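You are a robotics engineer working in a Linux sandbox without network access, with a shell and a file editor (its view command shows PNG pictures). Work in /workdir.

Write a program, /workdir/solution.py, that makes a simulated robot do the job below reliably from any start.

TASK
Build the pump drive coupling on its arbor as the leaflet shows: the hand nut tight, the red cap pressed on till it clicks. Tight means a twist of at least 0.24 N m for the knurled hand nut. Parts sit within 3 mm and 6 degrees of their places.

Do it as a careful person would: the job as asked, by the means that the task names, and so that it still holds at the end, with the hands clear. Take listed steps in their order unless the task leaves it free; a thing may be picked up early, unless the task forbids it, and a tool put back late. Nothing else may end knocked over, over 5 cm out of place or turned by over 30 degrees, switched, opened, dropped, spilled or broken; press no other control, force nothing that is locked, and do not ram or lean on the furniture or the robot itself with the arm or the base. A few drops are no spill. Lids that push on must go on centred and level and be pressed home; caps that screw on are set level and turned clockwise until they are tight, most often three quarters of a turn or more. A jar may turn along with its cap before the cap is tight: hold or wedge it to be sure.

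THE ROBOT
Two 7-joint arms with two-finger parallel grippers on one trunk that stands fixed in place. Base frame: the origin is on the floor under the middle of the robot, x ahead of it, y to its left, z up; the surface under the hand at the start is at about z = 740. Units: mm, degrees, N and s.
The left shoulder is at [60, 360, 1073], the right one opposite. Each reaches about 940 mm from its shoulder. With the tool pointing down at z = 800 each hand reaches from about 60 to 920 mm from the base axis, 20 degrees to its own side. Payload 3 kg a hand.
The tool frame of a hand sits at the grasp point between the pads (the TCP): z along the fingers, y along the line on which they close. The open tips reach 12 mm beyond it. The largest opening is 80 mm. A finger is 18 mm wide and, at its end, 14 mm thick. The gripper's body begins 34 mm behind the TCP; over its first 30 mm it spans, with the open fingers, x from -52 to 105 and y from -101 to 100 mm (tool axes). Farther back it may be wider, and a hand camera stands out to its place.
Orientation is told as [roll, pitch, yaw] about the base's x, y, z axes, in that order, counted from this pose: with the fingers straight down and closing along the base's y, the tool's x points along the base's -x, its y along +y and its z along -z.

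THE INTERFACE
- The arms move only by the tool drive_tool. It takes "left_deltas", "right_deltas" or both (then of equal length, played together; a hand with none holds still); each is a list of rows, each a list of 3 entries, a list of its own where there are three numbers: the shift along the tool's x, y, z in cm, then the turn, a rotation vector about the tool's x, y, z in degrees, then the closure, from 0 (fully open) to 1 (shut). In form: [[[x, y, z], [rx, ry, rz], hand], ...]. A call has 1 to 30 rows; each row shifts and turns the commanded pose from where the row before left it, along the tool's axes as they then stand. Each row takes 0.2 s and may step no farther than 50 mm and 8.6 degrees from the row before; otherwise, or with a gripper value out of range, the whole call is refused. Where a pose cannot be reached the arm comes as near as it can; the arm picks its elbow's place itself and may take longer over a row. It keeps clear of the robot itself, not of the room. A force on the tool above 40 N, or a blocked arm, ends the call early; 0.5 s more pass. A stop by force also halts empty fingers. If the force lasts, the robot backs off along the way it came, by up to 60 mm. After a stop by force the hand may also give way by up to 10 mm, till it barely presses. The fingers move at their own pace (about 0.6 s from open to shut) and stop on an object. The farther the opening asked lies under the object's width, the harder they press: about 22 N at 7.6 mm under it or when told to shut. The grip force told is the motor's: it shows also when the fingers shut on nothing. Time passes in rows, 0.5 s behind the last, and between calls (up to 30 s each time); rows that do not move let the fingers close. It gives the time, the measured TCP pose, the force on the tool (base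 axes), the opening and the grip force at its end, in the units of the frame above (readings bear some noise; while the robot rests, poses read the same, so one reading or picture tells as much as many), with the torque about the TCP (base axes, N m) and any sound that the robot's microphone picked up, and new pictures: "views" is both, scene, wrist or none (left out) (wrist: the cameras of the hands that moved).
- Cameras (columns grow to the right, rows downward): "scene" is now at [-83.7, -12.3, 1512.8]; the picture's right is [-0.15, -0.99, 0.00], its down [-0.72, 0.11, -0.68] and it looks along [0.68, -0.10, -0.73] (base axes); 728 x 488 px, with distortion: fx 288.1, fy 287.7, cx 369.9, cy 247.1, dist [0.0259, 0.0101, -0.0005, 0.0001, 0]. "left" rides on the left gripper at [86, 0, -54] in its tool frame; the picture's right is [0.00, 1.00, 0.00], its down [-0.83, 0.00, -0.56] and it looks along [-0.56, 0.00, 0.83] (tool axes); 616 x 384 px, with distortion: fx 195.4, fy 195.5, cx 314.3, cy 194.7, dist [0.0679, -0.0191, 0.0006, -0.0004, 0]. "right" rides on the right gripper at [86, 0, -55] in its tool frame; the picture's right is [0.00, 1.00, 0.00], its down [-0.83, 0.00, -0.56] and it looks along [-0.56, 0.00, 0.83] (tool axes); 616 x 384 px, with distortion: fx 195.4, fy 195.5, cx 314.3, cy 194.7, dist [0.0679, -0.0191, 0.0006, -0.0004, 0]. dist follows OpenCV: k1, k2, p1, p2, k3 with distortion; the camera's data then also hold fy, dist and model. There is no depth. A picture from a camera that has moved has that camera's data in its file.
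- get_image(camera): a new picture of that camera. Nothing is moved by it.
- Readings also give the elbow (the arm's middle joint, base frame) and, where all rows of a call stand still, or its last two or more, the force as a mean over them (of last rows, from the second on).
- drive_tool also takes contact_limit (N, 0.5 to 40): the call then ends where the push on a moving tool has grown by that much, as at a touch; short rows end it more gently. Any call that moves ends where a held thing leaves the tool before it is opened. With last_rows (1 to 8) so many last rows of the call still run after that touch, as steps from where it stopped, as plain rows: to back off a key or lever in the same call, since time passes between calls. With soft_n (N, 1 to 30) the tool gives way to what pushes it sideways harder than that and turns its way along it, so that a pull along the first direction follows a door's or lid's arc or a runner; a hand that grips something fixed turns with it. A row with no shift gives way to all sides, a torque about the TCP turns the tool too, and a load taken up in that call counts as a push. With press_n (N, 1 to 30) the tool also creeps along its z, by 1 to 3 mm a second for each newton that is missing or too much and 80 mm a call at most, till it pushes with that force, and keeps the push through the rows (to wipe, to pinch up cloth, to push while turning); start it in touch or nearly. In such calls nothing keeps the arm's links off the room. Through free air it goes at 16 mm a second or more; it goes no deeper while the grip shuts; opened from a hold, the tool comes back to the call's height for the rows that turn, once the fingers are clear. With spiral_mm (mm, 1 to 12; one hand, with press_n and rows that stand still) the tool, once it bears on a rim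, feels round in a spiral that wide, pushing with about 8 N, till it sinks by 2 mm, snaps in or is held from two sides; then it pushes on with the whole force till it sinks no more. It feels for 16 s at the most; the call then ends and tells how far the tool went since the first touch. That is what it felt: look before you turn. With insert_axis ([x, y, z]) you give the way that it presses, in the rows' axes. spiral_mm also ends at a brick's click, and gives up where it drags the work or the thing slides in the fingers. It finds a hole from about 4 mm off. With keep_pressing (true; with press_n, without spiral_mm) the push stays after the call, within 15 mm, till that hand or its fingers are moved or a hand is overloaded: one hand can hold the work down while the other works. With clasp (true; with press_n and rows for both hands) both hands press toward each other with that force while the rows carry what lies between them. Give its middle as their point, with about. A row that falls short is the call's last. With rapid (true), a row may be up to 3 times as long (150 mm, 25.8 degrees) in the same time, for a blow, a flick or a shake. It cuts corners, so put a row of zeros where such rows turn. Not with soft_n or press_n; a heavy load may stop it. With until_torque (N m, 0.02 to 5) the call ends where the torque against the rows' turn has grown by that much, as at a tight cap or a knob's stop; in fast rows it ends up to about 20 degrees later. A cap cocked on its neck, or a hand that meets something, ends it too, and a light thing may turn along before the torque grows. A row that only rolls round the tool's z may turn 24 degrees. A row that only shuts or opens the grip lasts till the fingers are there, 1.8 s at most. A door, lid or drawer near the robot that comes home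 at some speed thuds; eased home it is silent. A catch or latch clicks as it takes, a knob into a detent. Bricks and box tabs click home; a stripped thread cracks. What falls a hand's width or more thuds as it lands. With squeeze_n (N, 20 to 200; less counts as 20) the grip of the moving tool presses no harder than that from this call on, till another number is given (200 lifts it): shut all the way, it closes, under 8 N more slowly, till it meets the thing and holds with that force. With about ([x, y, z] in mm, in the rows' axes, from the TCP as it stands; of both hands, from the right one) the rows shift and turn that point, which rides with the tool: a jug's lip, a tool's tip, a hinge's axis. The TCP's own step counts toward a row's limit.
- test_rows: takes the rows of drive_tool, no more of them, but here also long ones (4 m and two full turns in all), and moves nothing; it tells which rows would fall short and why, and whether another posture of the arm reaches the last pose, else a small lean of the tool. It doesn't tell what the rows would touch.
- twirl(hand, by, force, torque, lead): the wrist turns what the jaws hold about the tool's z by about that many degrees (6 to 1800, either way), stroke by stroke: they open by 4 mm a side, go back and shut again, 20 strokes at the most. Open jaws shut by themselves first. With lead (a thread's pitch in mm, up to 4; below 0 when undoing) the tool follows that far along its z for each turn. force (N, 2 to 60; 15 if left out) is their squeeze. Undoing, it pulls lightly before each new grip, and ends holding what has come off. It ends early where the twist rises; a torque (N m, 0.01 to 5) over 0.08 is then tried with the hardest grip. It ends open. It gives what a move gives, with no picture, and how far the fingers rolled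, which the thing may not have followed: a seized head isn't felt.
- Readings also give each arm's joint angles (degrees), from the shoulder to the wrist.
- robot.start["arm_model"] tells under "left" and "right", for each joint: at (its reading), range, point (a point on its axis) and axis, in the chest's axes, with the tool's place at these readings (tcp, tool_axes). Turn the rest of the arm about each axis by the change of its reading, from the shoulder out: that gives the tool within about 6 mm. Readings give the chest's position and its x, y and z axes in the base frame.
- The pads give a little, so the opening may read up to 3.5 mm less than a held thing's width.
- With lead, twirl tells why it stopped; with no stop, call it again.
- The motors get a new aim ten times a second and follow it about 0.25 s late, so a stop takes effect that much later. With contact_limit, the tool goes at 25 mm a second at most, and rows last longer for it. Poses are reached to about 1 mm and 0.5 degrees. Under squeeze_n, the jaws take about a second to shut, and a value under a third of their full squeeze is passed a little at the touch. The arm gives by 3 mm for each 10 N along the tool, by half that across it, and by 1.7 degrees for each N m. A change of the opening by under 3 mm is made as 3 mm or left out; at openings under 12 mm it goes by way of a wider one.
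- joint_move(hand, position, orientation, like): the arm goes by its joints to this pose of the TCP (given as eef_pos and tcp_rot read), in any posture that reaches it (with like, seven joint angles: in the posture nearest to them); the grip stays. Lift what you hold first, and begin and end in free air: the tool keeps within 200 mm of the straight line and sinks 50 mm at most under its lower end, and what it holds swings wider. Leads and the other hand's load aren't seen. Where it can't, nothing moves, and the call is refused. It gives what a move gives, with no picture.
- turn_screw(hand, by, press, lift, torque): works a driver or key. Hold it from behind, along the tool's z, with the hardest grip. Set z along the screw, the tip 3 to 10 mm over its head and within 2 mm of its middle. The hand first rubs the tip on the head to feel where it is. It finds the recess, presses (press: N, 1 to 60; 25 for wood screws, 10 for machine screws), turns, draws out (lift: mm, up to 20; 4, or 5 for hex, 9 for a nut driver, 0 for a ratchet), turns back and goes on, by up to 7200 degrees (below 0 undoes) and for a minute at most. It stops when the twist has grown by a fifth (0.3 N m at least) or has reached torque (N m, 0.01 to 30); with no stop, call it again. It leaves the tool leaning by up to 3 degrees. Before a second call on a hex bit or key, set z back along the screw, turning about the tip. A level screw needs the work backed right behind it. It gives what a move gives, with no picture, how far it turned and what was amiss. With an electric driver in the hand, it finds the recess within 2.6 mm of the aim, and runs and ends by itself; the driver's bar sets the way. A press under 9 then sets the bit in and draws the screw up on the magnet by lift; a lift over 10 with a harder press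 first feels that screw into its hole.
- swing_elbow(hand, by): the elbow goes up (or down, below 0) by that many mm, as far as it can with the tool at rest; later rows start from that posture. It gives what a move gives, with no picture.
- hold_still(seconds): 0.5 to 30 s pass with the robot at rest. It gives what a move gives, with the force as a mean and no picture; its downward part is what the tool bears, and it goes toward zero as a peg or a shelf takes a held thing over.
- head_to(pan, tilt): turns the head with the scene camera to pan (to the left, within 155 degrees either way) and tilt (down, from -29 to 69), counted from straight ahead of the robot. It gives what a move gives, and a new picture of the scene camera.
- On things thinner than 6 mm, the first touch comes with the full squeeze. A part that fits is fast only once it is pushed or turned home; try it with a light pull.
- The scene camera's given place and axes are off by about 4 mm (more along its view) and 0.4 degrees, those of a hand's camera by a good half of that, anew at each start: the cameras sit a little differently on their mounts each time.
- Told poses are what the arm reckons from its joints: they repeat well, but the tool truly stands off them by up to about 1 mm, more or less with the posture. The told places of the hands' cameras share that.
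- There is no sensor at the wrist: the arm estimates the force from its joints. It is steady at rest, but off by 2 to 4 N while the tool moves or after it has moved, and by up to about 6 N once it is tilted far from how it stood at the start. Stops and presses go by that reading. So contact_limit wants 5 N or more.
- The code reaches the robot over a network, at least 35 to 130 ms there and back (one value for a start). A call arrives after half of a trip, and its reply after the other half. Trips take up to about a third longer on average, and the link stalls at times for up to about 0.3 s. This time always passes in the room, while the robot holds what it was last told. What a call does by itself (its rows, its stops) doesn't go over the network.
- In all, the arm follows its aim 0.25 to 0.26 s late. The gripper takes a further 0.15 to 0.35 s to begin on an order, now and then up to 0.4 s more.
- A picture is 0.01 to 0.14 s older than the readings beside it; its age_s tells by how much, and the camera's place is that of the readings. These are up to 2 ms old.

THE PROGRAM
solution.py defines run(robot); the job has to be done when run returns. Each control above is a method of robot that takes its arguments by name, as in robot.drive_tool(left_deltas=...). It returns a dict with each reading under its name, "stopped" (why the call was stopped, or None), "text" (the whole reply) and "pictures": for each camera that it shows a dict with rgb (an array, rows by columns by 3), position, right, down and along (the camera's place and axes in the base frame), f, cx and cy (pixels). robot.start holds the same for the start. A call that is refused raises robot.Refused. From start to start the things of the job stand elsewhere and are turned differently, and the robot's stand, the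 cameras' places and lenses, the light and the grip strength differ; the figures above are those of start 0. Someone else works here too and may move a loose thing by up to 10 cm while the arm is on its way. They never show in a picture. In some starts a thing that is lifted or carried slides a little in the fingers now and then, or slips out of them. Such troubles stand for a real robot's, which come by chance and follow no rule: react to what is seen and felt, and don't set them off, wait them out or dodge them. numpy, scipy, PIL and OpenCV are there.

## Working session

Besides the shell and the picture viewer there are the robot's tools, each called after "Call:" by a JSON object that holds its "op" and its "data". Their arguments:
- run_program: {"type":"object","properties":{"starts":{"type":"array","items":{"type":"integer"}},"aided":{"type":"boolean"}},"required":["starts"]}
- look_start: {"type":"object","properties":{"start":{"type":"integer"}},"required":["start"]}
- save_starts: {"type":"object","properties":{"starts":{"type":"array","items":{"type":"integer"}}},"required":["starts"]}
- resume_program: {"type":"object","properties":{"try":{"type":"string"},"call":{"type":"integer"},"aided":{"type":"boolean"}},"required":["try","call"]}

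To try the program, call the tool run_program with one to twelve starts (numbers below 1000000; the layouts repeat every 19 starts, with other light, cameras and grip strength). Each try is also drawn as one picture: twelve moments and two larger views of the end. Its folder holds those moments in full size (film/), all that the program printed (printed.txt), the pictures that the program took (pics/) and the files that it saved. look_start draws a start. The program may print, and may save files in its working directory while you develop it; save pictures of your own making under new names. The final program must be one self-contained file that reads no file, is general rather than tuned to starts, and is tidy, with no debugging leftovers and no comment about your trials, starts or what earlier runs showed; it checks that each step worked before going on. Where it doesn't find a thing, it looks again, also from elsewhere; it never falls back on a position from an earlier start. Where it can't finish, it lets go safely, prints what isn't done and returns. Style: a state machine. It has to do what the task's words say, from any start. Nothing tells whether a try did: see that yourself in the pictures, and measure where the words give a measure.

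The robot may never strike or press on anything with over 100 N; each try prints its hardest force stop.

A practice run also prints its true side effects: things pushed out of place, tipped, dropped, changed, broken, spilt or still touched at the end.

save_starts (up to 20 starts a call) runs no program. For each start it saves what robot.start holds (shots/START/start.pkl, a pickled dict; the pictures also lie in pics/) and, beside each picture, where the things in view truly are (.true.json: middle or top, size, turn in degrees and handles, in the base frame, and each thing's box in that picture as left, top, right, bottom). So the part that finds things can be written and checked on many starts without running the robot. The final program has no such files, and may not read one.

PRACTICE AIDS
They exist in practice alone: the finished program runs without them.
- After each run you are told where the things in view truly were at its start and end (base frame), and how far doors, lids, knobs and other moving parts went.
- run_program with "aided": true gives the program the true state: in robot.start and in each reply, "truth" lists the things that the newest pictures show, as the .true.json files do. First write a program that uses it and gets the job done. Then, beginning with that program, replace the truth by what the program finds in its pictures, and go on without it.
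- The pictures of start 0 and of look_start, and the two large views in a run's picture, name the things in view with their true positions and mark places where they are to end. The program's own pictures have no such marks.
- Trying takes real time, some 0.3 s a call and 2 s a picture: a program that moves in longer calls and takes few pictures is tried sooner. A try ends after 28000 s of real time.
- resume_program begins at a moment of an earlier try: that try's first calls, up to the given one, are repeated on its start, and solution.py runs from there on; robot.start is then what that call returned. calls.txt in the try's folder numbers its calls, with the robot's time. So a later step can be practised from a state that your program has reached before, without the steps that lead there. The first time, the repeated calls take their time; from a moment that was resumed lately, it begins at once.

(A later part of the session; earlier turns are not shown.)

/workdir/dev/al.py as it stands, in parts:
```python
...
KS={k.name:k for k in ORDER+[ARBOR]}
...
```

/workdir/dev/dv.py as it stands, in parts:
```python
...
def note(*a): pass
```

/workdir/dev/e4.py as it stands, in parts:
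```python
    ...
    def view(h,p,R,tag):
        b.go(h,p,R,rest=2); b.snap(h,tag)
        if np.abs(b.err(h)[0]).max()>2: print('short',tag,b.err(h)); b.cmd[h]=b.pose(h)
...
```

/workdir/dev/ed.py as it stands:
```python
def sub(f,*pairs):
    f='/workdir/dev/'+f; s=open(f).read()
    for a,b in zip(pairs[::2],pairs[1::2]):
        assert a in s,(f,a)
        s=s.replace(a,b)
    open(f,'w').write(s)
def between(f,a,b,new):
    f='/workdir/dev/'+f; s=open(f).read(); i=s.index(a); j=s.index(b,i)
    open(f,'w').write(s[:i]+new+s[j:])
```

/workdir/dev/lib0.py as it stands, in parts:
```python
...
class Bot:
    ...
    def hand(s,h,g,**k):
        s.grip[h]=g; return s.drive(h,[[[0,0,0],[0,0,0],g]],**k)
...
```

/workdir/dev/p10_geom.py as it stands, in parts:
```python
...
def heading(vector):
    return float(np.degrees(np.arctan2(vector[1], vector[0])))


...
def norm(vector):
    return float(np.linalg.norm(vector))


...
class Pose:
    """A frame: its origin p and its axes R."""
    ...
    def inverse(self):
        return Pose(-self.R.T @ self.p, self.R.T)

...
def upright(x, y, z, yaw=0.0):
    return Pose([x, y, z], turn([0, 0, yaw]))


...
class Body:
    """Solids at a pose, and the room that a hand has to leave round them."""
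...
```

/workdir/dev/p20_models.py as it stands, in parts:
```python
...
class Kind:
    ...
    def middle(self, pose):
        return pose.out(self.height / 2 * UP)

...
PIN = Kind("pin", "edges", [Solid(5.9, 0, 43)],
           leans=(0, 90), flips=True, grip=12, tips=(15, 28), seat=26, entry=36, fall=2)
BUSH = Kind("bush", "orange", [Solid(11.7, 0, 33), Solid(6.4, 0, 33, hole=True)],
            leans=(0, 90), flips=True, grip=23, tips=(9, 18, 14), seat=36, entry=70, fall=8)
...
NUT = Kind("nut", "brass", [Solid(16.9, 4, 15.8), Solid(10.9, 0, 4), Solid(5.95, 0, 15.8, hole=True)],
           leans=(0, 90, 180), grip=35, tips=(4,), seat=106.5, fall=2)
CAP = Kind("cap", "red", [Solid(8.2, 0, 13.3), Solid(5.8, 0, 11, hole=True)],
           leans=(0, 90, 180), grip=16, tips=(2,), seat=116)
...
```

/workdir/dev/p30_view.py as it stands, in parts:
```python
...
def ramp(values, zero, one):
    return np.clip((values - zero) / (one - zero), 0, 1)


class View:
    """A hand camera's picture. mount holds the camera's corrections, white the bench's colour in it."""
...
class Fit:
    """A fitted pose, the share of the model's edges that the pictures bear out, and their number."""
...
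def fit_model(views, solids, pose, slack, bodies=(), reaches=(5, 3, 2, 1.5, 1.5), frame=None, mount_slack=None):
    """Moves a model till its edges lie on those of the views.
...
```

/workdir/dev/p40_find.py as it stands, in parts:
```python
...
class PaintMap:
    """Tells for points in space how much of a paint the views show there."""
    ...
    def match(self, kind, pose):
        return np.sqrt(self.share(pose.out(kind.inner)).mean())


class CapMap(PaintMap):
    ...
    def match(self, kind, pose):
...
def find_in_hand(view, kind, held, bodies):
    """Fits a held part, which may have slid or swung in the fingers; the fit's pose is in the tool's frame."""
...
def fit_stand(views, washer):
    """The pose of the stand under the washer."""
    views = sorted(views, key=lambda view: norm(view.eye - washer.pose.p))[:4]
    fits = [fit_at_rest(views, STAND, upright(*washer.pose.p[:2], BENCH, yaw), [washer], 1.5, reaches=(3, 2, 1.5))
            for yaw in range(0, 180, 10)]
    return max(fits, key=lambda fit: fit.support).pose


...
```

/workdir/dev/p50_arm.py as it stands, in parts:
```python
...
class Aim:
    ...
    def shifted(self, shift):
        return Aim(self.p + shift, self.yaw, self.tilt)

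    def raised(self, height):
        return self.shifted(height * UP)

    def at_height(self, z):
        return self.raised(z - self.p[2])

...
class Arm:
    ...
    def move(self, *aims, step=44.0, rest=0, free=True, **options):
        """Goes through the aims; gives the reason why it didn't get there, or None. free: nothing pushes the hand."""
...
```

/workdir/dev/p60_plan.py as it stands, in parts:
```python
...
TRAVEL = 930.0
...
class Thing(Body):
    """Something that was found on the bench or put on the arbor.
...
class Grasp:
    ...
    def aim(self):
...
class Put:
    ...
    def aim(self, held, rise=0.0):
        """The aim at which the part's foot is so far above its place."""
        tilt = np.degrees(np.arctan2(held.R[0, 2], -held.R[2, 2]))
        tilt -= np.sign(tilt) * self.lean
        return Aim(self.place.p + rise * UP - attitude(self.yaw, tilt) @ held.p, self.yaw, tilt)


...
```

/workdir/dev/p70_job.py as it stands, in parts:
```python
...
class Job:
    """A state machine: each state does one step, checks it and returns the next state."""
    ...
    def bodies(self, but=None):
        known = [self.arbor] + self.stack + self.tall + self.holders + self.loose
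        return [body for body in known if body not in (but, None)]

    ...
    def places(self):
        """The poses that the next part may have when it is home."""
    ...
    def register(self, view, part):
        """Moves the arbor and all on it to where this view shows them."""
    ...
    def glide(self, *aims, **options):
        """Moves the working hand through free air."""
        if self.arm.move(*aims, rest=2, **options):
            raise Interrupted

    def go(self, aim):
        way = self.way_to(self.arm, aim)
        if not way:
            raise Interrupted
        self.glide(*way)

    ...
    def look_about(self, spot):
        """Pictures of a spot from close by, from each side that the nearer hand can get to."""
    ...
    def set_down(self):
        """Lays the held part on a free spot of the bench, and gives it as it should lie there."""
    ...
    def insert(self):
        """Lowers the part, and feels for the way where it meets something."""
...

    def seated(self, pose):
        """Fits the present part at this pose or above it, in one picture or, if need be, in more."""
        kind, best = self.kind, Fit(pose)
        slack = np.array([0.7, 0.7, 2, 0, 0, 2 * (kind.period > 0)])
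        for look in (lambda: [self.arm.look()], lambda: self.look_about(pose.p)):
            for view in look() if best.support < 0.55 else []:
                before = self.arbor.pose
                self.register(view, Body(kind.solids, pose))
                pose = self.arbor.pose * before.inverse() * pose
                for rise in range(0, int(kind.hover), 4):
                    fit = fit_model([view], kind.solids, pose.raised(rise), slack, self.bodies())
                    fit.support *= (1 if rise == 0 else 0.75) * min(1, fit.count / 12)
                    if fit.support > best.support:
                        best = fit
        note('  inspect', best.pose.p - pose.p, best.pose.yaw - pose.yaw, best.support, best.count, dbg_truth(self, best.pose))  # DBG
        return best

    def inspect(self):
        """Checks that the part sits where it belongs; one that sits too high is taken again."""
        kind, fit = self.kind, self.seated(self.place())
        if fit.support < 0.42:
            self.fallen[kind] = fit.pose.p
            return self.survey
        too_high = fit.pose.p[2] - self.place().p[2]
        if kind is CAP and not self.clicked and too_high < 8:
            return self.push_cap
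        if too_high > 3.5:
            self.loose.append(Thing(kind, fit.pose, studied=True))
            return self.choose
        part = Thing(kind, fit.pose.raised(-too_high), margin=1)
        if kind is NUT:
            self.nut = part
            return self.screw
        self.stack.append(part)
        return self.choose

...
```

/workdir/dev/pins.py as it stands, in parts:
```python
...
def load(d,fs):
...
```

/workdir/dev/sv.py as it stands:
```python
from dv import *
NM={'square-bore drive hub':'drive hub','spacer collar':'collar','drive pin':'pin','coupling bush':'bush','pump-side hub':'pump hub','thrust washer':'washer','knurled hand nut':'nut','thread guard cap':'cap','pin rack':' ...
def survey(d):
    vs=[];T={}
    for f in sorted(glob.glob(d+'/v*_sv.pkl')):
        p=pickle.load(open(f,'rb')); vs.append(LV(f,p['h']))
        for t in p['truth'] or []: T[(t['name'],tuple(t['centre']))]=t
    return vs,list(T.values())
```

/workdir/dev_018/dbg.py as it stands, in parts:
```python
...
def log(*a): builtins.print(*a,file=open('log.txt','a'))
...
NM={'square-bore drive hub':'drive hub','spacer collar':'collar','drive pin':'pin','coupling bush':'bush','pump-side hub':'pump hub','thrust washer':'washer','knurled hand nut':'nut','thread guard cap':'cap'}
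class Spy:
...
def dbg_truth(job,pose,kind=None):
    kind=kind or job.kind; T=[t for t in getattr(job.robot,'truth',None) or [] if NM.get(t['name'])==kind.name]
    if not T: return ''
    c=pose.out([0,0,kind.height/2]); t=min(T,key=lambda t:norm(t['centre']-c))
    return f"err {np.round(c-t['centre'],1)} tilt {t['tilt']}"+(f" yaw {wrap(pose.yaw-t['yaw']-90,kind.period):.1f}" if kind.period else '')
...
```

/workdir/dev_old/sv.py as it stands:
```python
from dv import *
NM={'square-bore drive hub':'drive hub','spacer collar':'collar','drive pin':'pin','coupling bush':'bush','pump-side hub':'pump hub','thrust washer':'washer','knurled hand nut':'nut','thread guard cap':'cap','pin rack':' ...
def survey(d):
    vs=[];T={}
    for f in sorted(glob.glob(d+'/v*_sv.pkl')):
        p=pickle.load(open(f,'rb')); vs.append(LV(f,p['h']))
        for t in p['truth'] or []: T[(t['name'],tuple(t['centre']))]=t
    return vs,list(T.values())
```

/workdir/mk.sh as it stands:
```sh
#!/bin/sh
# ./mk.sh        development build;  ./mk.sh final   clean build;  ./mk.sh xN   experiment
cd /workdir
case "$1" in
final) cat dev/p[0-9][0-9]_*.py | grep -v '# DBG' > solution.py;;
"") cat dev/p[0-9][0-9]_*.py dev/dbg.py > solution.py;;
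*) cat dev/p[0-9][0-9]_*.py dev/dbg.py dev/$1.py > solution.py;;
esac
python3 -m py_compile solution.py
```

View /tmp/a.png

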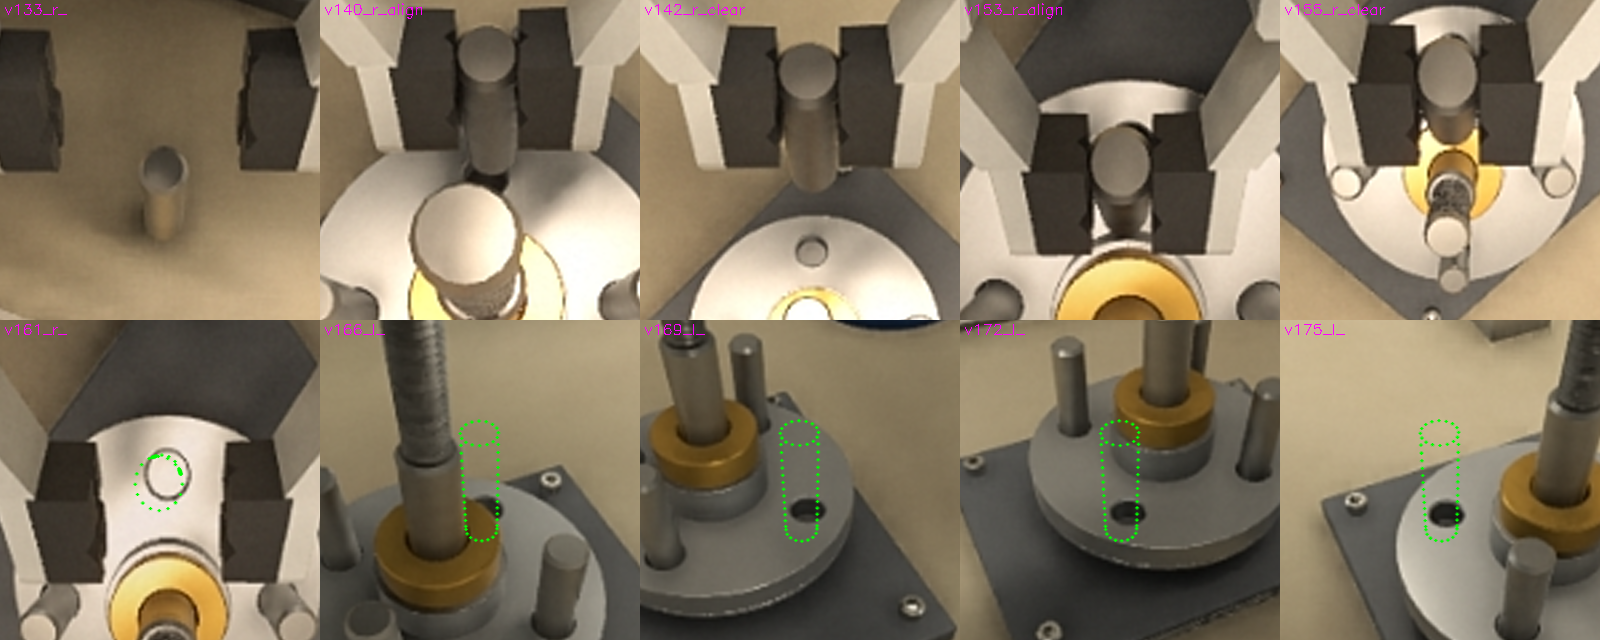

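```bash
cd /workdir; cat dev/al.py; for r in 028 029 030 031 032 033 034 035 037 038 039; do echo -n "$r:$(ls runs/${r}_*/v*align.pkl 2>/dev/null | wc -l) "; done; nproc; df -h . | tail -1
python3 - <<'E'
import glob,re,collections
import numpy as np
for f in sorted(glob.glob('runs/0[23]*/log.txt')):
    n=0
    for l in open(f):
        if l.startswith('STATE'):
            w=l.split(); st=w[1]; kind=' '.join(w[2:-1])
            if st=='align': n+=1
            if st=='grip': n=0
        m=re.match(r'  inhand \[(.*?)\] (\S+) (\S+) (\d+) err \[(.*?)\] tilt (\d+)',l)
        if m and (abs(float(m[2]))>4 or int(m[6])>4): print(f[5:16],kind,'align#',n,l.strip()[7:])
E
```

```text
from sv import *
LAY=pickle.load(open('layouts.pkl','rb'))
KS={k.name:k for k in ORDER+[ARBOR]}
def cases(pat):
    for f in sorted(glob.glob('../runs/'+pat+'/v*_align.pkl')):
        d=pickle.load(open(f,'rb')); L=d['last']; h=d['h']; st=int(f.split('start')[1].split('/')[0])
        v=View(d['pic'],rd(L,h),L[h+'_width'],d['mount'],d['white']); kind=KS[d['kind']]
        world=[Thing(KS[n],Pose(p,R)) for n,p,R in d['world']]; held=Pose(*d['held'])
        A=np.array([t for t in LAY[st%19] if t['name']=='pin rack'][0]['centre'])-[90,255,10]
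        T=[t for t in d['truth'] or [] if NM.get(t['name'])==kind.name]
        if not T: continue
        c=(v.hand*held).out(kind.height/2*UP); t=min(T,key=lambda t:norm(t['centre']-c))
        fit=fit_model([v],ARBOR.solids,upright(*world[0].pose.p[:2],BENCH,world[0].pose.yaw),[3,3,.5,0,0,.3],world[1:]+[Body(kind.solids,v.hand*held)],(7,5,3,2,1.5,1.5))
        yield f,st,v,kind,world,held,t,fit.pose.p-A if fit.count>40 else world[0].pose.p-A
028:0 029:87 030:0 031:168 032:79 033:14 034:65 035:169 037:57 038:169 039:115 2
/dev/vda        252G   14G   68G  17% /
020_start5/ nut align# 1 [ 4.62  0.68 -3.33] 0.12 0.66 109 err [-0.8 -1.5 -4.1] tilt 180
026_start1/ collar align# 1 [-0.88 -0.88  0.36] 0.17 0.96 115 err [0.3 1.2 0.4] tilt 180
026_start1/ pin align# 1 [ 0.3  -1.06  1.1 ] 0.0 0.81 37 err [ 0.2 -0.3 -0.9] tilt 179
026_start1/ bush align# 1 [0.83 0.64 1.8 ] -0.35 0.79 92 err [-0.2  1.2 -0.2] tilt 178
026_start1/ washer align# 1 [ 1.   -0.07 -1.24] -0.03 0.79 88 err [ 0.1 -2.3 -1.9] tilt 178
026_start1/ washer align# 1 [ 0.85  0.21 -0.12] 0.04 0.81 87 err [ 0.5 -1.3 -0.9] tilt 180
026_start2/ collar align# 1 [0.3  0.76 1.46] 0.26 0.81 116 err [-0.7 -0.8  0. ] tilt 180
026_start3/ collar align# 1 [ 0.55 -1.43  0.64] 0.37 0.97 128 err [1.5 0.7 1.1] tilt 180
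026_start3/ pin align# 1 [ 4.05 -1.18  0.16] 0.01 0.76 51 err [3.8 4.  0.8] tilt 180
026_start3/ pin align# 2 [-0.66 -0.05  3.28] 0.01 0.76 48 err [4.2 3.8 0.6] tilt 177
027_start18 pin align# 1 [-0.18  0.47  0.49] 0.02 0.8 44 err [ 1.6 -2.4  0.6] tilt 179
027_start18 bush align# 1 [ 1.75  1.07 -0.85] -0.09 0.67 98 err [-1.1  0.1 -1.3] tilt 180
027_start5/ bush align# 1 [-0.62 -0.14  0.49] -0.35 0.87 86 err [0.4 0.4 0.2] tilt 180
027_start7/ pin align# 1 [ 1.56 -0.27  0.3 ] -0.04 0.86 43 err [ 0.9 -2.6  0.4] tilt 178
027_start7/ bush align# 1 [-0.5  -0.59 -1.97] -0.12 0.84 103 err [ 1.2 -1.2 -0.3] tilt 180
029_start3/ cap align# 1 [ 0.24 -0.38  1.09] -0.06 0.64 58 err [-0.7 -0.5  0.5] tilt 178
029_start3/ cap align# 2 [4.42 0.09 3.45] 0.02 0.61 58 err [-0.7 -4.8  2. ] tilt 179
029_start3/ cap align# 3 [7.11 0.02 0.59] -5.93 0.71 63 err [  0.  -11.1   2.2] tilt 179
029_start3/ cap align# 4 [-0.07 -0.03 -0.57] -0.03 0.78 59 err [ -0.4 -10.8  -0.2] tilt 171
029_start3/ cap align# 5 [ 0.26 -0.03 -0.04] -0.06 0.8 59 err [ -0.8 -10.   -0.2] tilt 172
029_start3/ cap align# 6 [ 0.07 -0.08 -0.17] -0.04 0.78 61 err [ -0.5 -10.5  -1.1] tilt 171
029_start3/ cap align# 7 [-0.16 -0.    0.77] 0.02 0.83 61 err [  0.2 -10.9  -0.7] tilt 171
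029_start3/ cap align# 8 [-0.   -0.04 -0.45] -0.05 0.72 61 err [ -0.1 -10.1  -0.4] tilt 171
029_start3/ cap align# 9 [-0.06 -0.02 -0.3 ] -0.03 0.75 61 err [ -0.5 -10.7  -0.9] tilt 171
029_start3/ cap align# 10 [-0.24  0.01  0.53] 0.02 0.77 61 err [ -1.  -10.1  -0.6] tilt 171
031_start38 bush align# 1 [-0.33 -1.07 -2.05] -0.12 0.68 96 err [ 0.8 -0.5 -1.5] tilt 179
031_start38 bush align# 2 [-0.1  -0.21  0.36] -0.13 0.63 96 err [-0.2 -0.8 -1.1] tilt 178
031_start39 bush align# 1 [-0.13 -0.17  0.75] -0.33 0.93 82 err [-0.7  0.9 -0.4] tilt 180
031_start42 pin align# 3 [ 3.73 -0.15 -5.09] 5.47 0.69 16 err [ 3.8 -1.9 -2.1] tilt 10
031_start45 washer align# 1 [ 0.8  -1.93  0.43] 0.17 0.68 103 err [1.6 0.8 0.2] tilt 180
031_start47 bush align# 1 [-0.86 -1.78 -0.67] -0.02 0.71 68 err [ 0.8 -1.4 -0.9] tilt 180
033_start38 bush align# 1 [-0.31  0.56 -1.71] 0.07 0.74 95 err [-0.5  0.3 -0.3] tilt 180
034_start20 pin align# 1 [-0.03  0.06 -0.27] 0.01 0.89 44 err [ 0.3 -0.  -0.9] tilt 180
034_start23 pin align# 1 [1.06 0.15 0.28] 0.0 0.8 38 err [ 0.9  0.9 -0.2] tilt 179
034_start28 bush align# 1 [ 0.96 -0.8  -0.09] -0.26 0.95 86 err [-0.6  0.3 -1.1] tilt 180
034_start30 pin align# 1 [-1.17  0.56  1.63] 0.05 0.8 41 err [-1.1  1.   1.4] tilt 180
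034_start33 pin align# 1 [-1.23 -1.29 -0.42] 0.05 0.72 50 err [ 2.6 -3.5 -0.4] tilt 176
035_start53 bush align# 1 [ 0.93  1.56 -0.01] -0.2 0.82 88 err [-1.5 -1.4 -0.3] tilt 179
035_start53 bush align# 1 [-3.47 -1.79  1.5 ] 0.43 0.66 91 err [-1.5  0.2  4.5] tilt 5
035_start53 washer align# 1 [0.7  1.5  0.31] -0.05 0.82 91 err [-2.1 -1.1 -0.6] tilt 180
035_start57 pin align# 2 [ -4.93  -0.21 -17.97] 9.78 0.59 39 err [ 0.1 -1.3 -4.4] tilt 1
035_start57 pin align# 1 [ 1.63  0.33 -4.96] -0.03 0.83 41 err [1.9 0.3 0.4] tilt 179
037_start66 pin align# 1 [ 1.67  1.23 -0.82] -0.05 0.81 52 err [ 2.2 -0.6 -0.7] tilt 180
038_start78 pin align# 1 [-1.3  -0.69 -1.92] 0.05 0.86 45 err [-1.2  0.7  1.5] tilt 180
039_start85 pin align# 1 [23.24 -0.93  6.66] -32.94 0.77 32 err [-6.6  8.3  2.6] tilt 0
039_start85 pin align# 2 [ 1.63 -0.84 -8.37] -0.12 0.91 15 err [ -3.5   6.1 -10.6] tilt 16
039_start87 bush align# 1 [ 1.14 -0.64  0.23] -0.01 0.73 71 err [ 0.7 -1.5 -0.4] tilt 180
```

```bash
cd /workdir/dev; grep -n "def find_in_hand" -A22 p40_find.py | head -5; PYTHONPATH=. python3 - <<'E'
from ed import *
between('p40_find.py','def find_in_hand(','def fit_stand(','''def find_in_hand(view, kind, held, bodies):
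    """Fits a held part, which may have slid in the fingers; the fit's pose is in the tool's frame."""
    frame = upright(*view.hand.p, heading(view.hand.R[:, 1]) - 90)

    def trial(x, z):
        start = (view.hand * held).shifted(frame.R @ [x, 0, z])
        fit = fit_model([view], kind.solids, start, [1.5, 1, 3, 0, 0.5, 0], bodies, (6, 4, 2, 1.5), frame)
        fit.support *= (1 - 0.02 * abs(x) - 0.003 * abs(z)) * min(1, fit.count / 15)
        return fit

    best = max((trial(x, z) for x in (0, -5, 5) for z in range(4, -25, -4)), key=lambda fit: fit.support)
    return Fit(view.hand.inverse() * best.pose, best.support, best.count)


''')
E
cat > /tmp/b.py <<'E'
import sys; sys.path.insert(0,'/workdir/dev')
from al import *
for f in ['v140_r_align','v142_r_clear','v153_r_align','v155_r_clear']:
    d=pickle.load(open(f'/workdir/runs/039_start85/{f}.pkl','rb')); L=d['last']; h=d['h']
    v=View(d['pic'],rd(L,h),L[h+'_width'],d['mount'],d['white'])
    world=[Thing(KS[n],Pose(p,R)) for n,p,R in d['world']]; held=Pose(*d['held'])
    fit=find_in_hand(v,PIN,held,world); print(f,(v.hand*fit.pose).p-(v.hand*held).p,fit.support,fit.count)
E
python3 /tmp/b.py
cat > se.py <<'E'
# dataset for seated(): first inspect views, with the part there (pos) and places that are still empty (neg)
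from al import *
import re
def sets(pat):
    for d in sorted(glob.glob('../runs/'+pat)):
        st=None; states={}
        for l in open(d+'/log.txt'):
            if l.startswith('STATE'): st=l[6:].rsplit(' ',1)[0]; first=True
            m=re.match(r'   pic (\d+)',l)
            if m: states[int(m[1])]=(st,first); first=False
        al=None
        for f in sorted(glob.glob(d+'/v*.pkl')):
            s,first=states.get(int(os.path.basename(f)[1:4]),('',0))
            if f.endswith('align.pkl'): al=f
            if not(s.startswith('inspect') and first and al): continue
            A=pickle.load(open(al,'rb')); D=pickle.load(open(f,'rb')); h=D['h']
            if not D['truth'] or h!=A['h']: continue
            v=View(D['pic'],rd(D['last'],h),D['last'][h+'_width'],A['mount'],A['white'])
            world=[Thing(KS[n],Pose(p,R)) for n,p,R in A['world']]; kind=KS[A['kind']]
            job=Job.__new__(Job); job.arbor=world[0]; job.stack=world[1:]; job.tall=[]; job.holders=[]; job.loose=[]; job.arm=type('A',(),{})()
            hp=(rd(A['last'],h)*Pose(*A['held'])).p
            place=min(job.places(),key=lambda p:norm((p.p-hp)[:2]))
            before=job.arbor.pose; job.register(v,Body(kind.solids,place)); place=job.arbor.pose*before.inverse()*place
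            T=[t for t in D['truth'] if NM.get(t['name'])==kind.name and norm(t['centre']-kind.middle(place))<5]
            if not T: continue
            yield f,v,kind,place,job.bodies(),True
            if kind in(NUT,CAP): continue
            job.stack.append(Thing(kind,place))
            for p in job.places(): yield f,v,job.kind,p,job.bodies(),False
def score(v,kind,pose,bodies):
    slack=np.array([0.7,0.7,2,0,0,2*(kind.period>0)])
    fit=fit_model([v],kind.solids,pose,slack,bodies)
    return fit
if __name__=='__main__':
    R=[]
    for pat in sys.argv[2:]:
        for f,v,kind,p,b,pos in sets(pat):
            fit=score(v,kind,p,b)
            m=PaintMap([v],kind.paint,b).match(kind,fit.pose) if kind is not PIN else 1
            R.append((f,kind.name,pos,fit.support,fit.count,m))
    pickle.dump(R,open(sys.argv[1],'wb'))
E
(python3 se.py /tmp/r1.pkl '031*' '035*' '037*' & python3 se.py /tmp/r2.pkl '038*' '039*' '032*'; wait)
python3 - <<'E'
import pickle,numpy as np
np.set_printoptions(precision=2,suppress=True,linewidth=200)
R=pickle.load(open('/tmp/r1.pkl','rb'))+pickle.load(open('/tmp/r2.pkl','rb'))
for k in ['drive hub','collar','pin','bush','pump hub','washer','nut','cap']:
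    for pos in (True,False):
        a=np.array([r[3:] for r in R if r[1]==k and r[2]==pos])
        if not len(a): continue
        q=[0,2,10,50] if pos else [100,98,90,50]
        a=a if pos else a[a[:,1]>=12]
        print(k,pos,len(a),'sup',np.percentile(a[:,0],q),'cnt',np.percentile(a[:,1],[0,2,10,50]),'merit',np.percentile(a[:,1]*(a[:,0]-.4),q),'paint',np.percentile(a[:,2],q))
E
```

```text
210:def find_in_hand(view, kind, held, bodies):
211-    """Fits a held part, which may have slid or swung in the fingers; the fit's pose is in the tool's frame."""
212-    frame = upright(*view.hand.p, heading(view.hand.R[:, 1]) - 90)
213-
214-    def trial(x, z, swing):
v140_r_align [-0.11  0.83  0.72] 0.5830242037773132 22
v142_r_clear [0.17 0.21 4.25] 0.5013933861255646 24
v153_r_align [-0.4   1.54 -9.62] 0.7157333410898844 13
v155_r_clear [-0.56  1.75 -8.37] 0.9109333372116089 15
drive hub True 54 sup [0.73 0.75 0.78 0.88] cnt [152.   158.06 169.9  190.5 ] merit [62.27 63.19 71.91 88.15] paint [0.65 0.67 0.78 0.82]
collar True 54 sup [0.61 0.67 0.73 0.85] cnt [38.   38.12 40.   43.  ] merit [ 8.6  11.   14.77 19.46] paint [0.83 0.84 0.86 0.88]
collar False 54 sup [0.91 0.9  0.86 0.61] cnt [38.  38.  39.  60.5] merit [38.14 34.62 29.79 13.71] paint [0. 0. 0. 0.]
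pin True 212 sup [0.3  0.49 0.62 0.77] cnt [21. 22. 23. 28.] merit [-2.36  2.12  5.57 11.58] paint [1. 1. 1. 1.]
pin False 538 sup [0.65 0.48 0.39 0.26] cnt [13.  15.  31.4 42. ] merit [11.66  3.89 -0.5  -5.  ] paint [1. 1. 1. 1.]
bush True 215 sup [0.62 0.73 0.84 0.94] cnt [28.   30.28 32.   37.  ] merit [10.82 13.25 15.83 20.4 ] paint [0.5  0.55 0.59 0.7 ]
bush False 525 sup [0.52 0.31 0.23 0.11] cnt [18. 33. 50. 62.] merit [  2.08  -4.79  -9.36 -17.19] paint [0.39 0.   0.   0.  ]
pump hub True 52 sup [0.63 0.66 0.68 0.75] cnt [235.   238.06 243.3  269.  ] merit [61.36 63.6  72.57 93.1 ] paint [0.82 0.82 0.84 0.88]
pump hub False 53 sup [0.33 0.29 0.22 0.18] cnt [252.   253.44 282.8  353.  ] merit [-26.29 -43.18 -49.44 -79.59] paint [0.17 0.   0.   0.  ]
washer True 52 sup [0.61 0.61 0.72 0.85] cnt [35.   35.02 36.   39.  ] merit [ 7.6   7.66 11.68 17.6 ] paint [0.61 0.62 0.68 0.82]
washer False 52 sup [0.37 0.28 0.23 0.13] cnt [43.   46.02 47.   64.  ] merit [ -2.2   -7.74  -9.66 -15.21] paint [0.33 0.29 0.23 0.06]
nut True 52 sup [0.59 0.6  0.61 0.66] cnt [70.   78.02 84.   85.  ] merit [16.   17.02 18.04 22.  ] paint [0.72 0.87 0.93 0.96]
nut False 52 sup [0.45 0.44 0.34 0.23] cnt [84. 84. 84. 91.] merit [  3.88   3.14  -4.75 -15.97] paint [0.05 0.01 0.   0.  ]
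cap True 55 sup [0.82 0.83 0.84 0.91] cnt [44.   45.08 47.   53.  ] merit [19.   21.51 23.19 26.5 ] paint [0.61 0.61 0.65 0.72]
```

```bash
cd /workdir/dev; grep -n "def seated" -A40 p70_job.py | head -42; PYTHONPATH=. python3 - <<'E'
from ed import *
between('p70_job.py','    def seated(self, pose):','    def inspect(self):','''    def seated(self, pose):
        """Fits the present part at this pose or above it: in one picture if that is plain, else in several."""
        kind, home = self.kind, self.arbor.pose.inverse() * pose
        views, fits = [], []
        for look in (lambda: [self.arm.look()], lambda: self.look_about(pose.p)):
            for view in look():
                self.register(view, Body(kind.solids, self.arbor.pose * home))
                views.append(view)
                fits.append(fits_along_seat(view, kind, self.arbor.pose * home, self.bodies()))
            best = best_of_all_views(views, kind, fits, self.bodies())
            note('  seat', len(views), best.support, best.count)  # DBG
            if best.support > (0.72 if kind is PIN else 0.55):
                break
        note('  inspect', best.pose.p - pose.p, best.pose.yaw - pose.yaw, best.support, best.count, dbg_truth(self, best.pose))  # DBG
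        return best

''')
sub('p40_find.py','def fit_stand(','''def fits_along_seat(view, kind, home, bodies):
    """Fits of a part at home and at each height at which it may have got stuck."""
    slack = [0.7, 0.7, 2, 0, 0, 2 * (kind.period > 0)]
    return [fit_model([view], kind.solids, home.raised(rise), slack, bodies) for rise in range(0, int(kind.hover), 4)]


def best_of_all_views(views, kind, fits, bodies):
    """Of each view's fits along a seat, the one whose edges and paint all the views together bear out best."""
    paint_map, pooled = PaintMap(views, kind.paint, bodies), []
    for alike in zip(*fits):
        pose, count = max(alike, key=lambda fit: fit.support * fit.count).pose, sum(fit.count for fit in alike)
        support = sum(fit.support * fit.count for fit in alike) / max(count, 20) * (0.75 if pooled else 1)
        pooled.append(Fit(pose, support * (kind is PIN or ramp(paint_map.match(kind, pose), 0.3, 0.5)), count))
    return max(pooled, key=lambda fit: fit.support)


def fit_stand(''')
E
cat > se2.py <<'E'
# pooled check on real look_about sets and on bundles of side views
from se import *
import collections
R=[]
for pat in sys.argv[2:]:
    groups=collections.defaultdict(list)
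    for f,v,kind,p,b,pos in sets(pat):
        if pos or kind is not BUSH or np.random.rand()<0.25:
            best=best_of_all_views([v],kind,[fits_along_seat(v,kind,p,b)],b)
            R.append((f,kind.name,pos,best.support,best.count,best.pose.p[2]-p.p[2]))
pickle.dump(R,open(sys.argv[1],'wb'))
E
(python3 se2.py /tmp/r1.pkl '031*' '035*' '037*' & python3 se2.py /tmp/r2.pkl '038*' '039*' '032*'; wait)
python3 - <<'E'
import pickle,numpy as np
np.set_printoptions(precision=2,suppress=True,linewidth=200)
R=pickle.load(open('/tmp/r1.pkl','rb'))+pickle.load(open('/tmp/r2.pkl','rb'))
for k in ['drive hub','collar','pin','bush','pump hub','washer','nut','cap']:
    for pos in (True,False):
        a=np.array([r[3:] for r in R if r[1]==k and r[2]==pos],float)
        if not len(a): continue
        q=[0,2,10,25,50] if pos else [100,98,90,50]
        print(k,pos,len(a),'sup',np.percentile(a[:,0],q),*(['dz',np.percentile(a[:,2],[0,50,98,100])] if pos else []))
E
```

```text
574:    def seated(self, pose):
575-        """Fits the present part at this pose or above it, in one picture or, if need be, in more."""
576-        kind, best = self.kind, Fit(pose)
577-        slack = np.array([0.7, 0.7, 2, 0, 0, 2 * (kind.period > 0)])
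578-        for look in (lambda: [self.arm.look()], lambda: self.look_about(pose.p)):
579-            for view in look() if best.support < 0.55 else []:
580-                before = self.arbor.pose
581-                self.register(view, Body(kind.solids, pose))
582-                pose = self.arbor.pose * before.inverse() * pose
583-                for rise in range(0, int(kind.hover), 4):
584-                    fit = fit_model([view], kind.solids, pose.raised(rise), slack, self.bodies())
585-                    fit.support *= (1 if rise == 0 else 0.75) * min(1, fit.count / 12)
586-                    if fit.support > best.support:
587-                        best = fit
588-        note('  inspect', best.pose.p - pose.p, best.pose.yaw - pose.yaw, best.support, best.count, dbg_truth(self, best.pose))  # DBG
589-        return best
590-
591-    def inspect(self):
592-        """Checks that the part sits where it belongs; one that sits too high is taken again."""
593-        kind, fit = self.kind, self.seated(self.place())
594-        if fit.support < 0.42:
595-            self.fallen[kind] = fit.pose.p
596-            return self.survey
597-        too_high = fit.pose.p[2] - self.place().p[2]
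598-        if kind is CAP and not self.clicked and too_high < 8:
599-            return self.push_cap
600-        if too_high > 3.5:
601-            self.loose.append(Thing(kind, fit.pose, studied=True))
602-            return self.choose
603-        part = Thing(kind, fit.pose.raised(-too_high), margin=1)
604-        if kind is NUT:
605-            self.nut = part
606-            return self.screw
607-        self.stack.append(part)
608-        return self.choose
609-
610-    def push_cap(self):
611-        """Presses the cap on with the tips of the shut fingers."""
612-        arm, top = self.arm, self.place().p + CAP.height * UP
613-        force = 20 + 7 * self.attempt("make the cap click", 2)
614-        arm.closure = 1.0
drive hub True 54 sup [0.73 0.75 0.78 0.81 0.88] dz [0.38 0.75 1.1  1.12]
collar True 54 sup [0.61 0.67 0.73 0.82 0.85] dz [-0.82  0.39  1.1   1.13]
collar False 54 sup [0. 0. 0. 0.]
pin True 212 sup [0.3  0.49 0.62 0.69 0.77] dz [-1.31 -0.27  1.05  3.85]
pin False 539 sup [0.65 0.48 0.39 0.26]
bush True 215 sup [0.62 0.73 0.84 0.9  0.94] dz [-2.03  0.23  1.78  2.17]
bush False 122 sup [0.21 0.02 0.   0.  ]
pump hub True 52 sup [0.63 0.66 0.68 0.72 0.75] dz [-0.38  0.26  0.82  1.12]
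pump hub False 53 sup [0.02 0.02 0.   0.  ]
washer True 52 sup [0.61 0.61 0.72 0.78 0.85] dz [-1.96 -0.02  1.31  1.65]
washer False 52 sup [0.2  0.19 0.06 0.  ]
nut True 52 sup [0.59 0.6  0.61 0.63 0.66] dz [-0.25  0.46  0.9   1.04]
nut False 52 sup [0. 0. 0. 0.]
cap True 55 sup [0.82 0.83 0.84 0.88 0.91] dz [-0.83 -0.28  1.08  1.18]
```

```bash
cd /workdir/dev; cat > se3.py <<'E'
from se import *
for d in sorted(glob.glob('../runs/03[1-9]*/log.txt')):
    d=d[:-8]; cur=None; groups=[]
    for l in open(d+'/log.txt'):
        if l.startswith('STATE'):
            cur=[] if l.startswith('STATE inspect pin') else None
            if cur is not None: groups.append(cur)
        m=re.match(r'   pic (\d+)',l)
        if m and cur is not None: cur.append(int(m[1]))
    for g in groups:
        if len(g)<2: continue
        als={}
        for f in sorted(glob.glob(d+'/v*_align.pkl')):
            A=pickle.load(open(f,'rb')); als.setdefault(A['h'],A)
            if int(os.path.basename(f)[1:4])<g[0]: W=A
        world=[Thing(KS[n],Pose(p,R)) for n,p,R in W['world']]
        job=Job.__new__(Job); job.arbor=world[0]; job.stack=world[1:3]; job.tall=[]; job.holders=[]; job.loose=[]; job.arm=type('A',(),{})()
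        views=[];F=[[] for _ in range(4)];T=[]
        for n in g:
            D=pickle.load(open(glob.glob(f'{d}/v{n:03d}_*')[0],'rb')); h=D['h']
            if h not in als or not D['truth']: continue
            v=View(D['pic'],rd(D['last'],h),D['last'][h+'_width'],als[h]['mount'],als[h]['white']); views.append(v)
            job.register(v,job.stack[1]); T+=[t for t in D['truth'] if t['name']=='drive pin']
            for k,p in enumerate(job.places()): F[k].append(fits_along_seat(v,PIN,p,job.bodies()))
        if len(views)<2: continue
        out=[]
        for k,p in enumerate(job.places()):
            b=best_of_all_views(views,PIN,F[k],job.bodies())
            there=any(norm(t['centre']-PIN.middle(p))<5 for t in T)
            out.append(f"{'IN ' if there else 'out'} {b.support:.2f} dz{b.pose.p[2]-p.p[2]:5.1f}")
        print(d[8:],len(views),' | '.join(out))
E
python3 se3.py
cat > x9.py <<'E'

class Fake(Job):
    def release(self):
        if len(self.stack) in FAKES and not self.count('fake'):
            arm=self.arm; here=arm.aim; put=self.put
            arm.move(here.raised(60),step=10); self.glide(arm.aim.at_height(TRAVEL)); self.set_down(); log('   FAKE')
            self.fallen.pop(self.kind); arm.closure=1-(self.kind.grip+11)/80
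            self.go(here.raised(40)); self.put=put
            return self.inspect
        return Job.release(self)
def run(robot):
    global FAKES
    k=int(abs(robot.start['left_eef_pos'][0])*10)
    FAKES={1,2+k%4,2+(k+2)%4,6+k%4,11+k%2}
    Fake(Spy(robot)).run()
E
cd ..; ./mk.sh x9
```

```text
031_start40 5 IN  0.79 dz -0.5 | out 0.23 dz -0.2 | out 0.24 dz  1.4 | IN  0.84 dz  0.1
031_start41 5 IN  0.72 dz  1.1 | IN  0.74 dz  0.7 | out 0.16 dz  1.4 | IN  0.76 dz  0.3
031_start47 5 IN  0.77 dz -1.0 | IN  0.73 dz -0.3 | IN  0.78 dz -1.0 | IN  0.78 dz -0.7
032_start38 5 IN  0.83 dz -1.0 | IN  0.80 dz  0.4 | IN  0.80 dz -0.1 | IN  0.71 dz -1.5
032_start40 5 IN  0.68 dz -0.4 | out 0.19 dz  1.3 | IN  0.80 dz  0.5 | IN  0.83 dz -0.3
032_start41 5 IN  0.79 dz -1.4 | IN  0.73 dz  0.2 | out 0.15 dz -1.0 | IN  0.71 dz  0.8
032_start41 5 IN  0.71 dz  1.7 | IN  0.77 dz -1.2 | IN  0.78 dz  0.7 | IN  0.73 dz -0.0
035_start52 5 IN  0.77 dz -0.1 | out 0.22 dz  0.4 | out 0.27 dz -0.4 | out 0.16 dz  1.0
039_start50 5 IN  0.82 dz  2.4 | IN  0.60 dz  2.5 | IN  0.78 dz  0.4 | IN  0.72 dz  0.1
039_start78 5 IN  0.78 dz -0.6 | out 0.17 dz  0.4 | IN  0.78 dz -0.3 | IN  0.80 dz  0.4
039_start85 5 IN  0.86 dz -0.4 | out 0.25 dz -0.1 | IN  0.88 dz  0.2 | IN  0.84 dz -0.3
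```

Call:
{"op": "run_program", "data": {"starts": [85,88,89,90], "aided": true}}

```text
start 85: the program ran to its end; ended at 1436 s after 652 calls; force stops 0; side effects: none; picture: runs/040_start85/film.png
truly, at the start (base frame, mm): drive pin middle [635.0, 257.0, 762.0], turned -137.0 degrees; coupling bush middle [770.0, -59.0, 757.0], turned -99.0 degrees; drive pin middle [645.0, 210.0, 762.0], turned -146.0 degrees; coupling bush middle [647.0, -369.0, 757.0], turned 47.0 degrees; drive pin middle [773.0, 110.0, 762.0], turned 70.0 degrees; coupling bush middle [857.0, -341.0, 757.0], turned 39.0 degrees; drive pin middle [730.0, 118.0, 762.0], turned 138.0 degrees; coupling bush middle [574.0, -292.0, 757.0], turned -18.0 degrees; square-bore drive hub middle [549.0, 430.0, 753.0], turned 69.0 degrees; spacer collar middle [488.0, 125.0, 745.0], turned -130.0 degrees; pump-side hub middle [465.0, -83.0, 756.0], turned -135.0 degrees; thrust washer middle [675.0, -261.0, 754.0], turned -116.0 degrees; knurled hand nut middle [824.0, -173.0, 748.0], turned -64.0 degrees; thread guard cap middle [807.0, 381.0, 747.0], turned 99.0 degrees; washer stand middle [675.0, -261.0, 746.0], turned -116.0 degrees; pin rack middle [725.0, 340.0, 750.0], turned -90.0 degrees
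truly, at the end (base frame, mm): drive pin middle [661.0, 111.0, 788.0], turned -3.0 degrees; coupling bush middle [661.0, 112.0, 793.0], turned 116.0 degrees; coupling bush middle [609.0, 111.0, 793.0], turned 142.0 degrees; drive pin middle [609.0, 111.0, 788.0], turned 74.0 degrees; coupling bush middle [609.0, 59.0, 793.0], turned -113.0 degrees; drive pin middle [609.0, 59.0, 788.0], turned 123.0 degrees; coupling bush middle [661.0, 59.0, 793.0], turned -127.0 degrees; square-bore drive hub middle [635.0, 85.0, 777.0], turned 0.0 degrees; pump-side hub middle [635.0, 85.0, 816.0], turned -89.0 degrees; thrust washer middle [635.0, 85.0, 834.0], turned 9.0 degrees; knurled hand nut middle [635.0, 85.0, 844.0], turned -148.0 degrees; thread guard cap middle [635.0, 85.0, 863.0], turned 53.0 degrees
The coupling is built.

start 88: the program ran to its end; ended at 1561 s after 703 calls; force stops 0; side effects: none; picture: runs/040_start88/film.png
truly, at the start (base frame, mm): drive pin middle [530.0, 139.0, 762.0], turned 31.0 degrees; coupling bush middle [769.0, 14.0, 757.0], turned -113.0 degrees; drive pin middle [663.0, 320.0, 762.0], turned 142.0 degrees; coupling bush middle [706.0, -284.0, 757.0], turned 126.0 degrees; drive pin middle [669.0, -103.0, 762.0], turned -137.0 degrees; coupling bush middle [883.0, -338.0, 757.0], turned -160.0 degrees; drive pin middle [770.0, 335.0, 762.0], turned -8.0 degrees; coupling bush middle [781.0, -288.0, 757.0], turned -108.0 degrees; square-bore drive hub middle [466.0, 15.0, 753.0], turned 65.0 degrees; spacer collar middle [840.0, 255.0, 745.0], turned 27.0 degrees; pump-side hub middle [602.0, -198.0, 756.0], turned 31.0 degrees; thrust washer middle [506.0, -327.0, 754.0], turned -68.0 degrees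; knurled hand nut middle [735.0, -152.0, 748.0], turned -122.0 degrees; thread guard cap middle [647.0, 149.0, 747.0], turned 102.0 degrees; washer stand middle [506.0, -327.0, 746.0], turned -68.0 degrees
truly, at the end (base frame, mm): drive pin middle [661.0, -40.0, 788.0], turned -145.0 degrees; coupling bush middle [609.0, -41.0, 793.0], turned -88.0 degrees; drive pin middle [661.0, 12.0, 788.0], turned -159.0 degrees; coupling bush middle [661.0, 12.0, 793.0], turned -178.0 degrees; coupling bush middle [609.0, 12.0, 793.0], turned 135.0 degrees; drive pin middle [608.0, 12.0, 788.0], turned 136.0 degrees; coupling bush middle [661.0, -40.0, 793.0], turned 71.0 degrees; square-bore drive hub middle [635.0, -14.0, 777.0], turned 0.0 degrees; pump-side hub middle [635.0, -15.0, 816.0], turned -179.0 degrees; thrust washer middle [635.0, -15.0, 834.0], turned -28.0 degrees; knurled hand nut middle [635.0, -15.0, 844.0], turned -102.0 degrees; thread guard cap middle [635.0, -15.0, 863.0], turned 118.0 degrees
The bush could not be taken where it was seen; looking again.
The coupling is built.

start 89: the program ran to its end; ended at 1870 s after 839 calls; force stops 0; side effects: none; picture: runs/040_start89/film.png
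truly, at the start (base frame, mm): drive pin middle [604.0, 164.0, 762.0], turned -94.0 degrees; coupling bush middle [652.0, -508.0, 757.0], turned 112.0 degrees; drive pin middle [725.0, 253.0, 762.0], turned -11.0 degrees; coupling bush middle [835.0, -330.0, 757.0], turned -161.0 degrees; drive pin middle [703.0, 51.0, 762.0], turned 105.0 degrees; coupling bush middle [663.0, -424.0, 757.0], turned 119.0 degrees; drive pin middle [945.0, 264.0, 762.0], turned 176.0 degrees; coupling bush middle [856.0, -451.0, 757.0], turned -130.0 degrees; square-bore drive hub middle [521.0, 38.0, 753.0], turned 163.0 degrees; spacer collar middle [686.0, 386.0, 745.0], turned 132.0 degrees; pump-side hub middle [740.0, -214.0, 756.0], turned -129.0 degrees; thrust washer middle [498.0, -351.0, 754.0], turned -74.0 degrees; knurled hand nut middle [798.0, -49.0, 748.0], turned 24.0 degrees; thread guard cap middle [847.0, 76.0, 747.0], turned 50.0 degrees; washer stand middle [498.0, -351.0, 746.0], turned -74.0 degrees; inlet dust cap middle [615.0, 510.0, 748.0], turned -90.0 degrees
truly, at the end (base frame, mm): drive pin middle [712.0, -90.0, 788.0], turned -24.0 degrees; coupling bush middle [711.0, -38.0, 793.0], turned 112.0 degrees; drive pin middle [658.0, -39.0, 788.0], turned -27.0 degrees; coupling bush middle [658.0, -39.0, 793.0], turned 144.0 degrees; drive pin middle [710.0, -38.0, 788.0], turned -116.0 degrees; coupling bush middle [712.0, -90.0, 793.0], turned 19.0 degrees; drive pin middle [660.0, -92.0, 788.0], turned -136.0 degrees; coupling bush middle [660.0, -92.0, 793.0], turned -60.0 degrees; square-bore drive hub middle [685.0, -65.0, 777.0], turned -178.0 degrees; pump-side hub middle [685.0, -65.0, 816.0], turned -89.0 degrees; knurled hand nut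 middle [685.0, -65.0, 844.0], turned -157.0 degrees; thread guard cap middle [685.0, -65.0, 863.0], turned 82.0 degrees
The pin could not be taken where it was seen; looking again.
The pin could not be taken where it was seen; looking again.
The pin could not be taken where it was seen; looking again.
The coupling is built.

start 90: the program ran to its end; ended at 1477 s after 675 calls; force stops 0; side effects: none; picture: runs/040_start90/film.png
truly, at the start (base frame, mm): drive pin middle [598.0, 249.0, 762.0], turned 0.0 degrees; coupling bush middle [604.0, -311.0, 757.0], turned -33.0 degrees; drive pin middle [557.0, 193.0, 762.0], turned 49.0 degrees; coupling bush middle [749.0, -92.0, 757.0], turned 58.0 degrees; drive pin middle [764.0, 24.0, 762.0], turned -1.0 degrees; coupling bush middle [703.0, -422.0, 757.0], turned 88.0 degrees; drive pin middle [500.0, 372.0, 762.0], turned 55.0 degrees; coupling bush middle [681.0, -231.0, 757.0], turned -159.0 degrees; square-bore drive hub middle [824.0, 344.0, 753.0], turned -101.0 degrees; spacer collar middle [449.0, 206.0, 745.0], turned -87.0 degrees; pump-side hub middle [778.0, -309.0, 756.0], turned -5.0 degrees; thrust washer middle [597.0, -176.0, 754.0], turned -98.0 degrees; knurled hand nut middle [524.0, 22.0, 748.0], turned -84.0 degrees; thread guard cap middle [777.0, 78.0, 747.0], turned 91.0 degrees; washer stand middle [597.0, -176.0, 746.0], turned -98.0 degrees; pin rack middle [725.0, 290.0, 750.0], turned -90.0 degrees
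truly, at the end (base frame, mm): drive pin middle [609.0, 9.0, 788.0], turned -14.0 degrees; coupling bush middle [661.0, 61.0, 793.0], turned 99.0 degrees; drive pin middle [662.0, 61.0, 788.0], turned 151.0 degrees; coupling bush middle [609.0, 9.0, 793.0], turned 112.0 degrees; drive pin middle [609.0, 61.0, 788.0], turned -51.0 degrees; coupling bush middle [661.0, 9.0, 793.0], turned 19.0 degrees; coupling bush middle [609.0, 61.0, 793.0], turned -85.0 degrees; square-bore drive hub middle [635.0, 35.0, 777.0], turned 179.0 degrees; pump-side hub middle [635.0, 35.0, 816.0], turned 1.0 degrees; thrust washer middle [635.0, 35.0, 834.0], turned -28.0 degrees; knurled hand nut middle [635.0, 35.0, 844.0], turned 138.0 degrees; thread guard cap middle [635.0, 35.0, 863.0], turned 37.0 degrees
The coupling is built.
```

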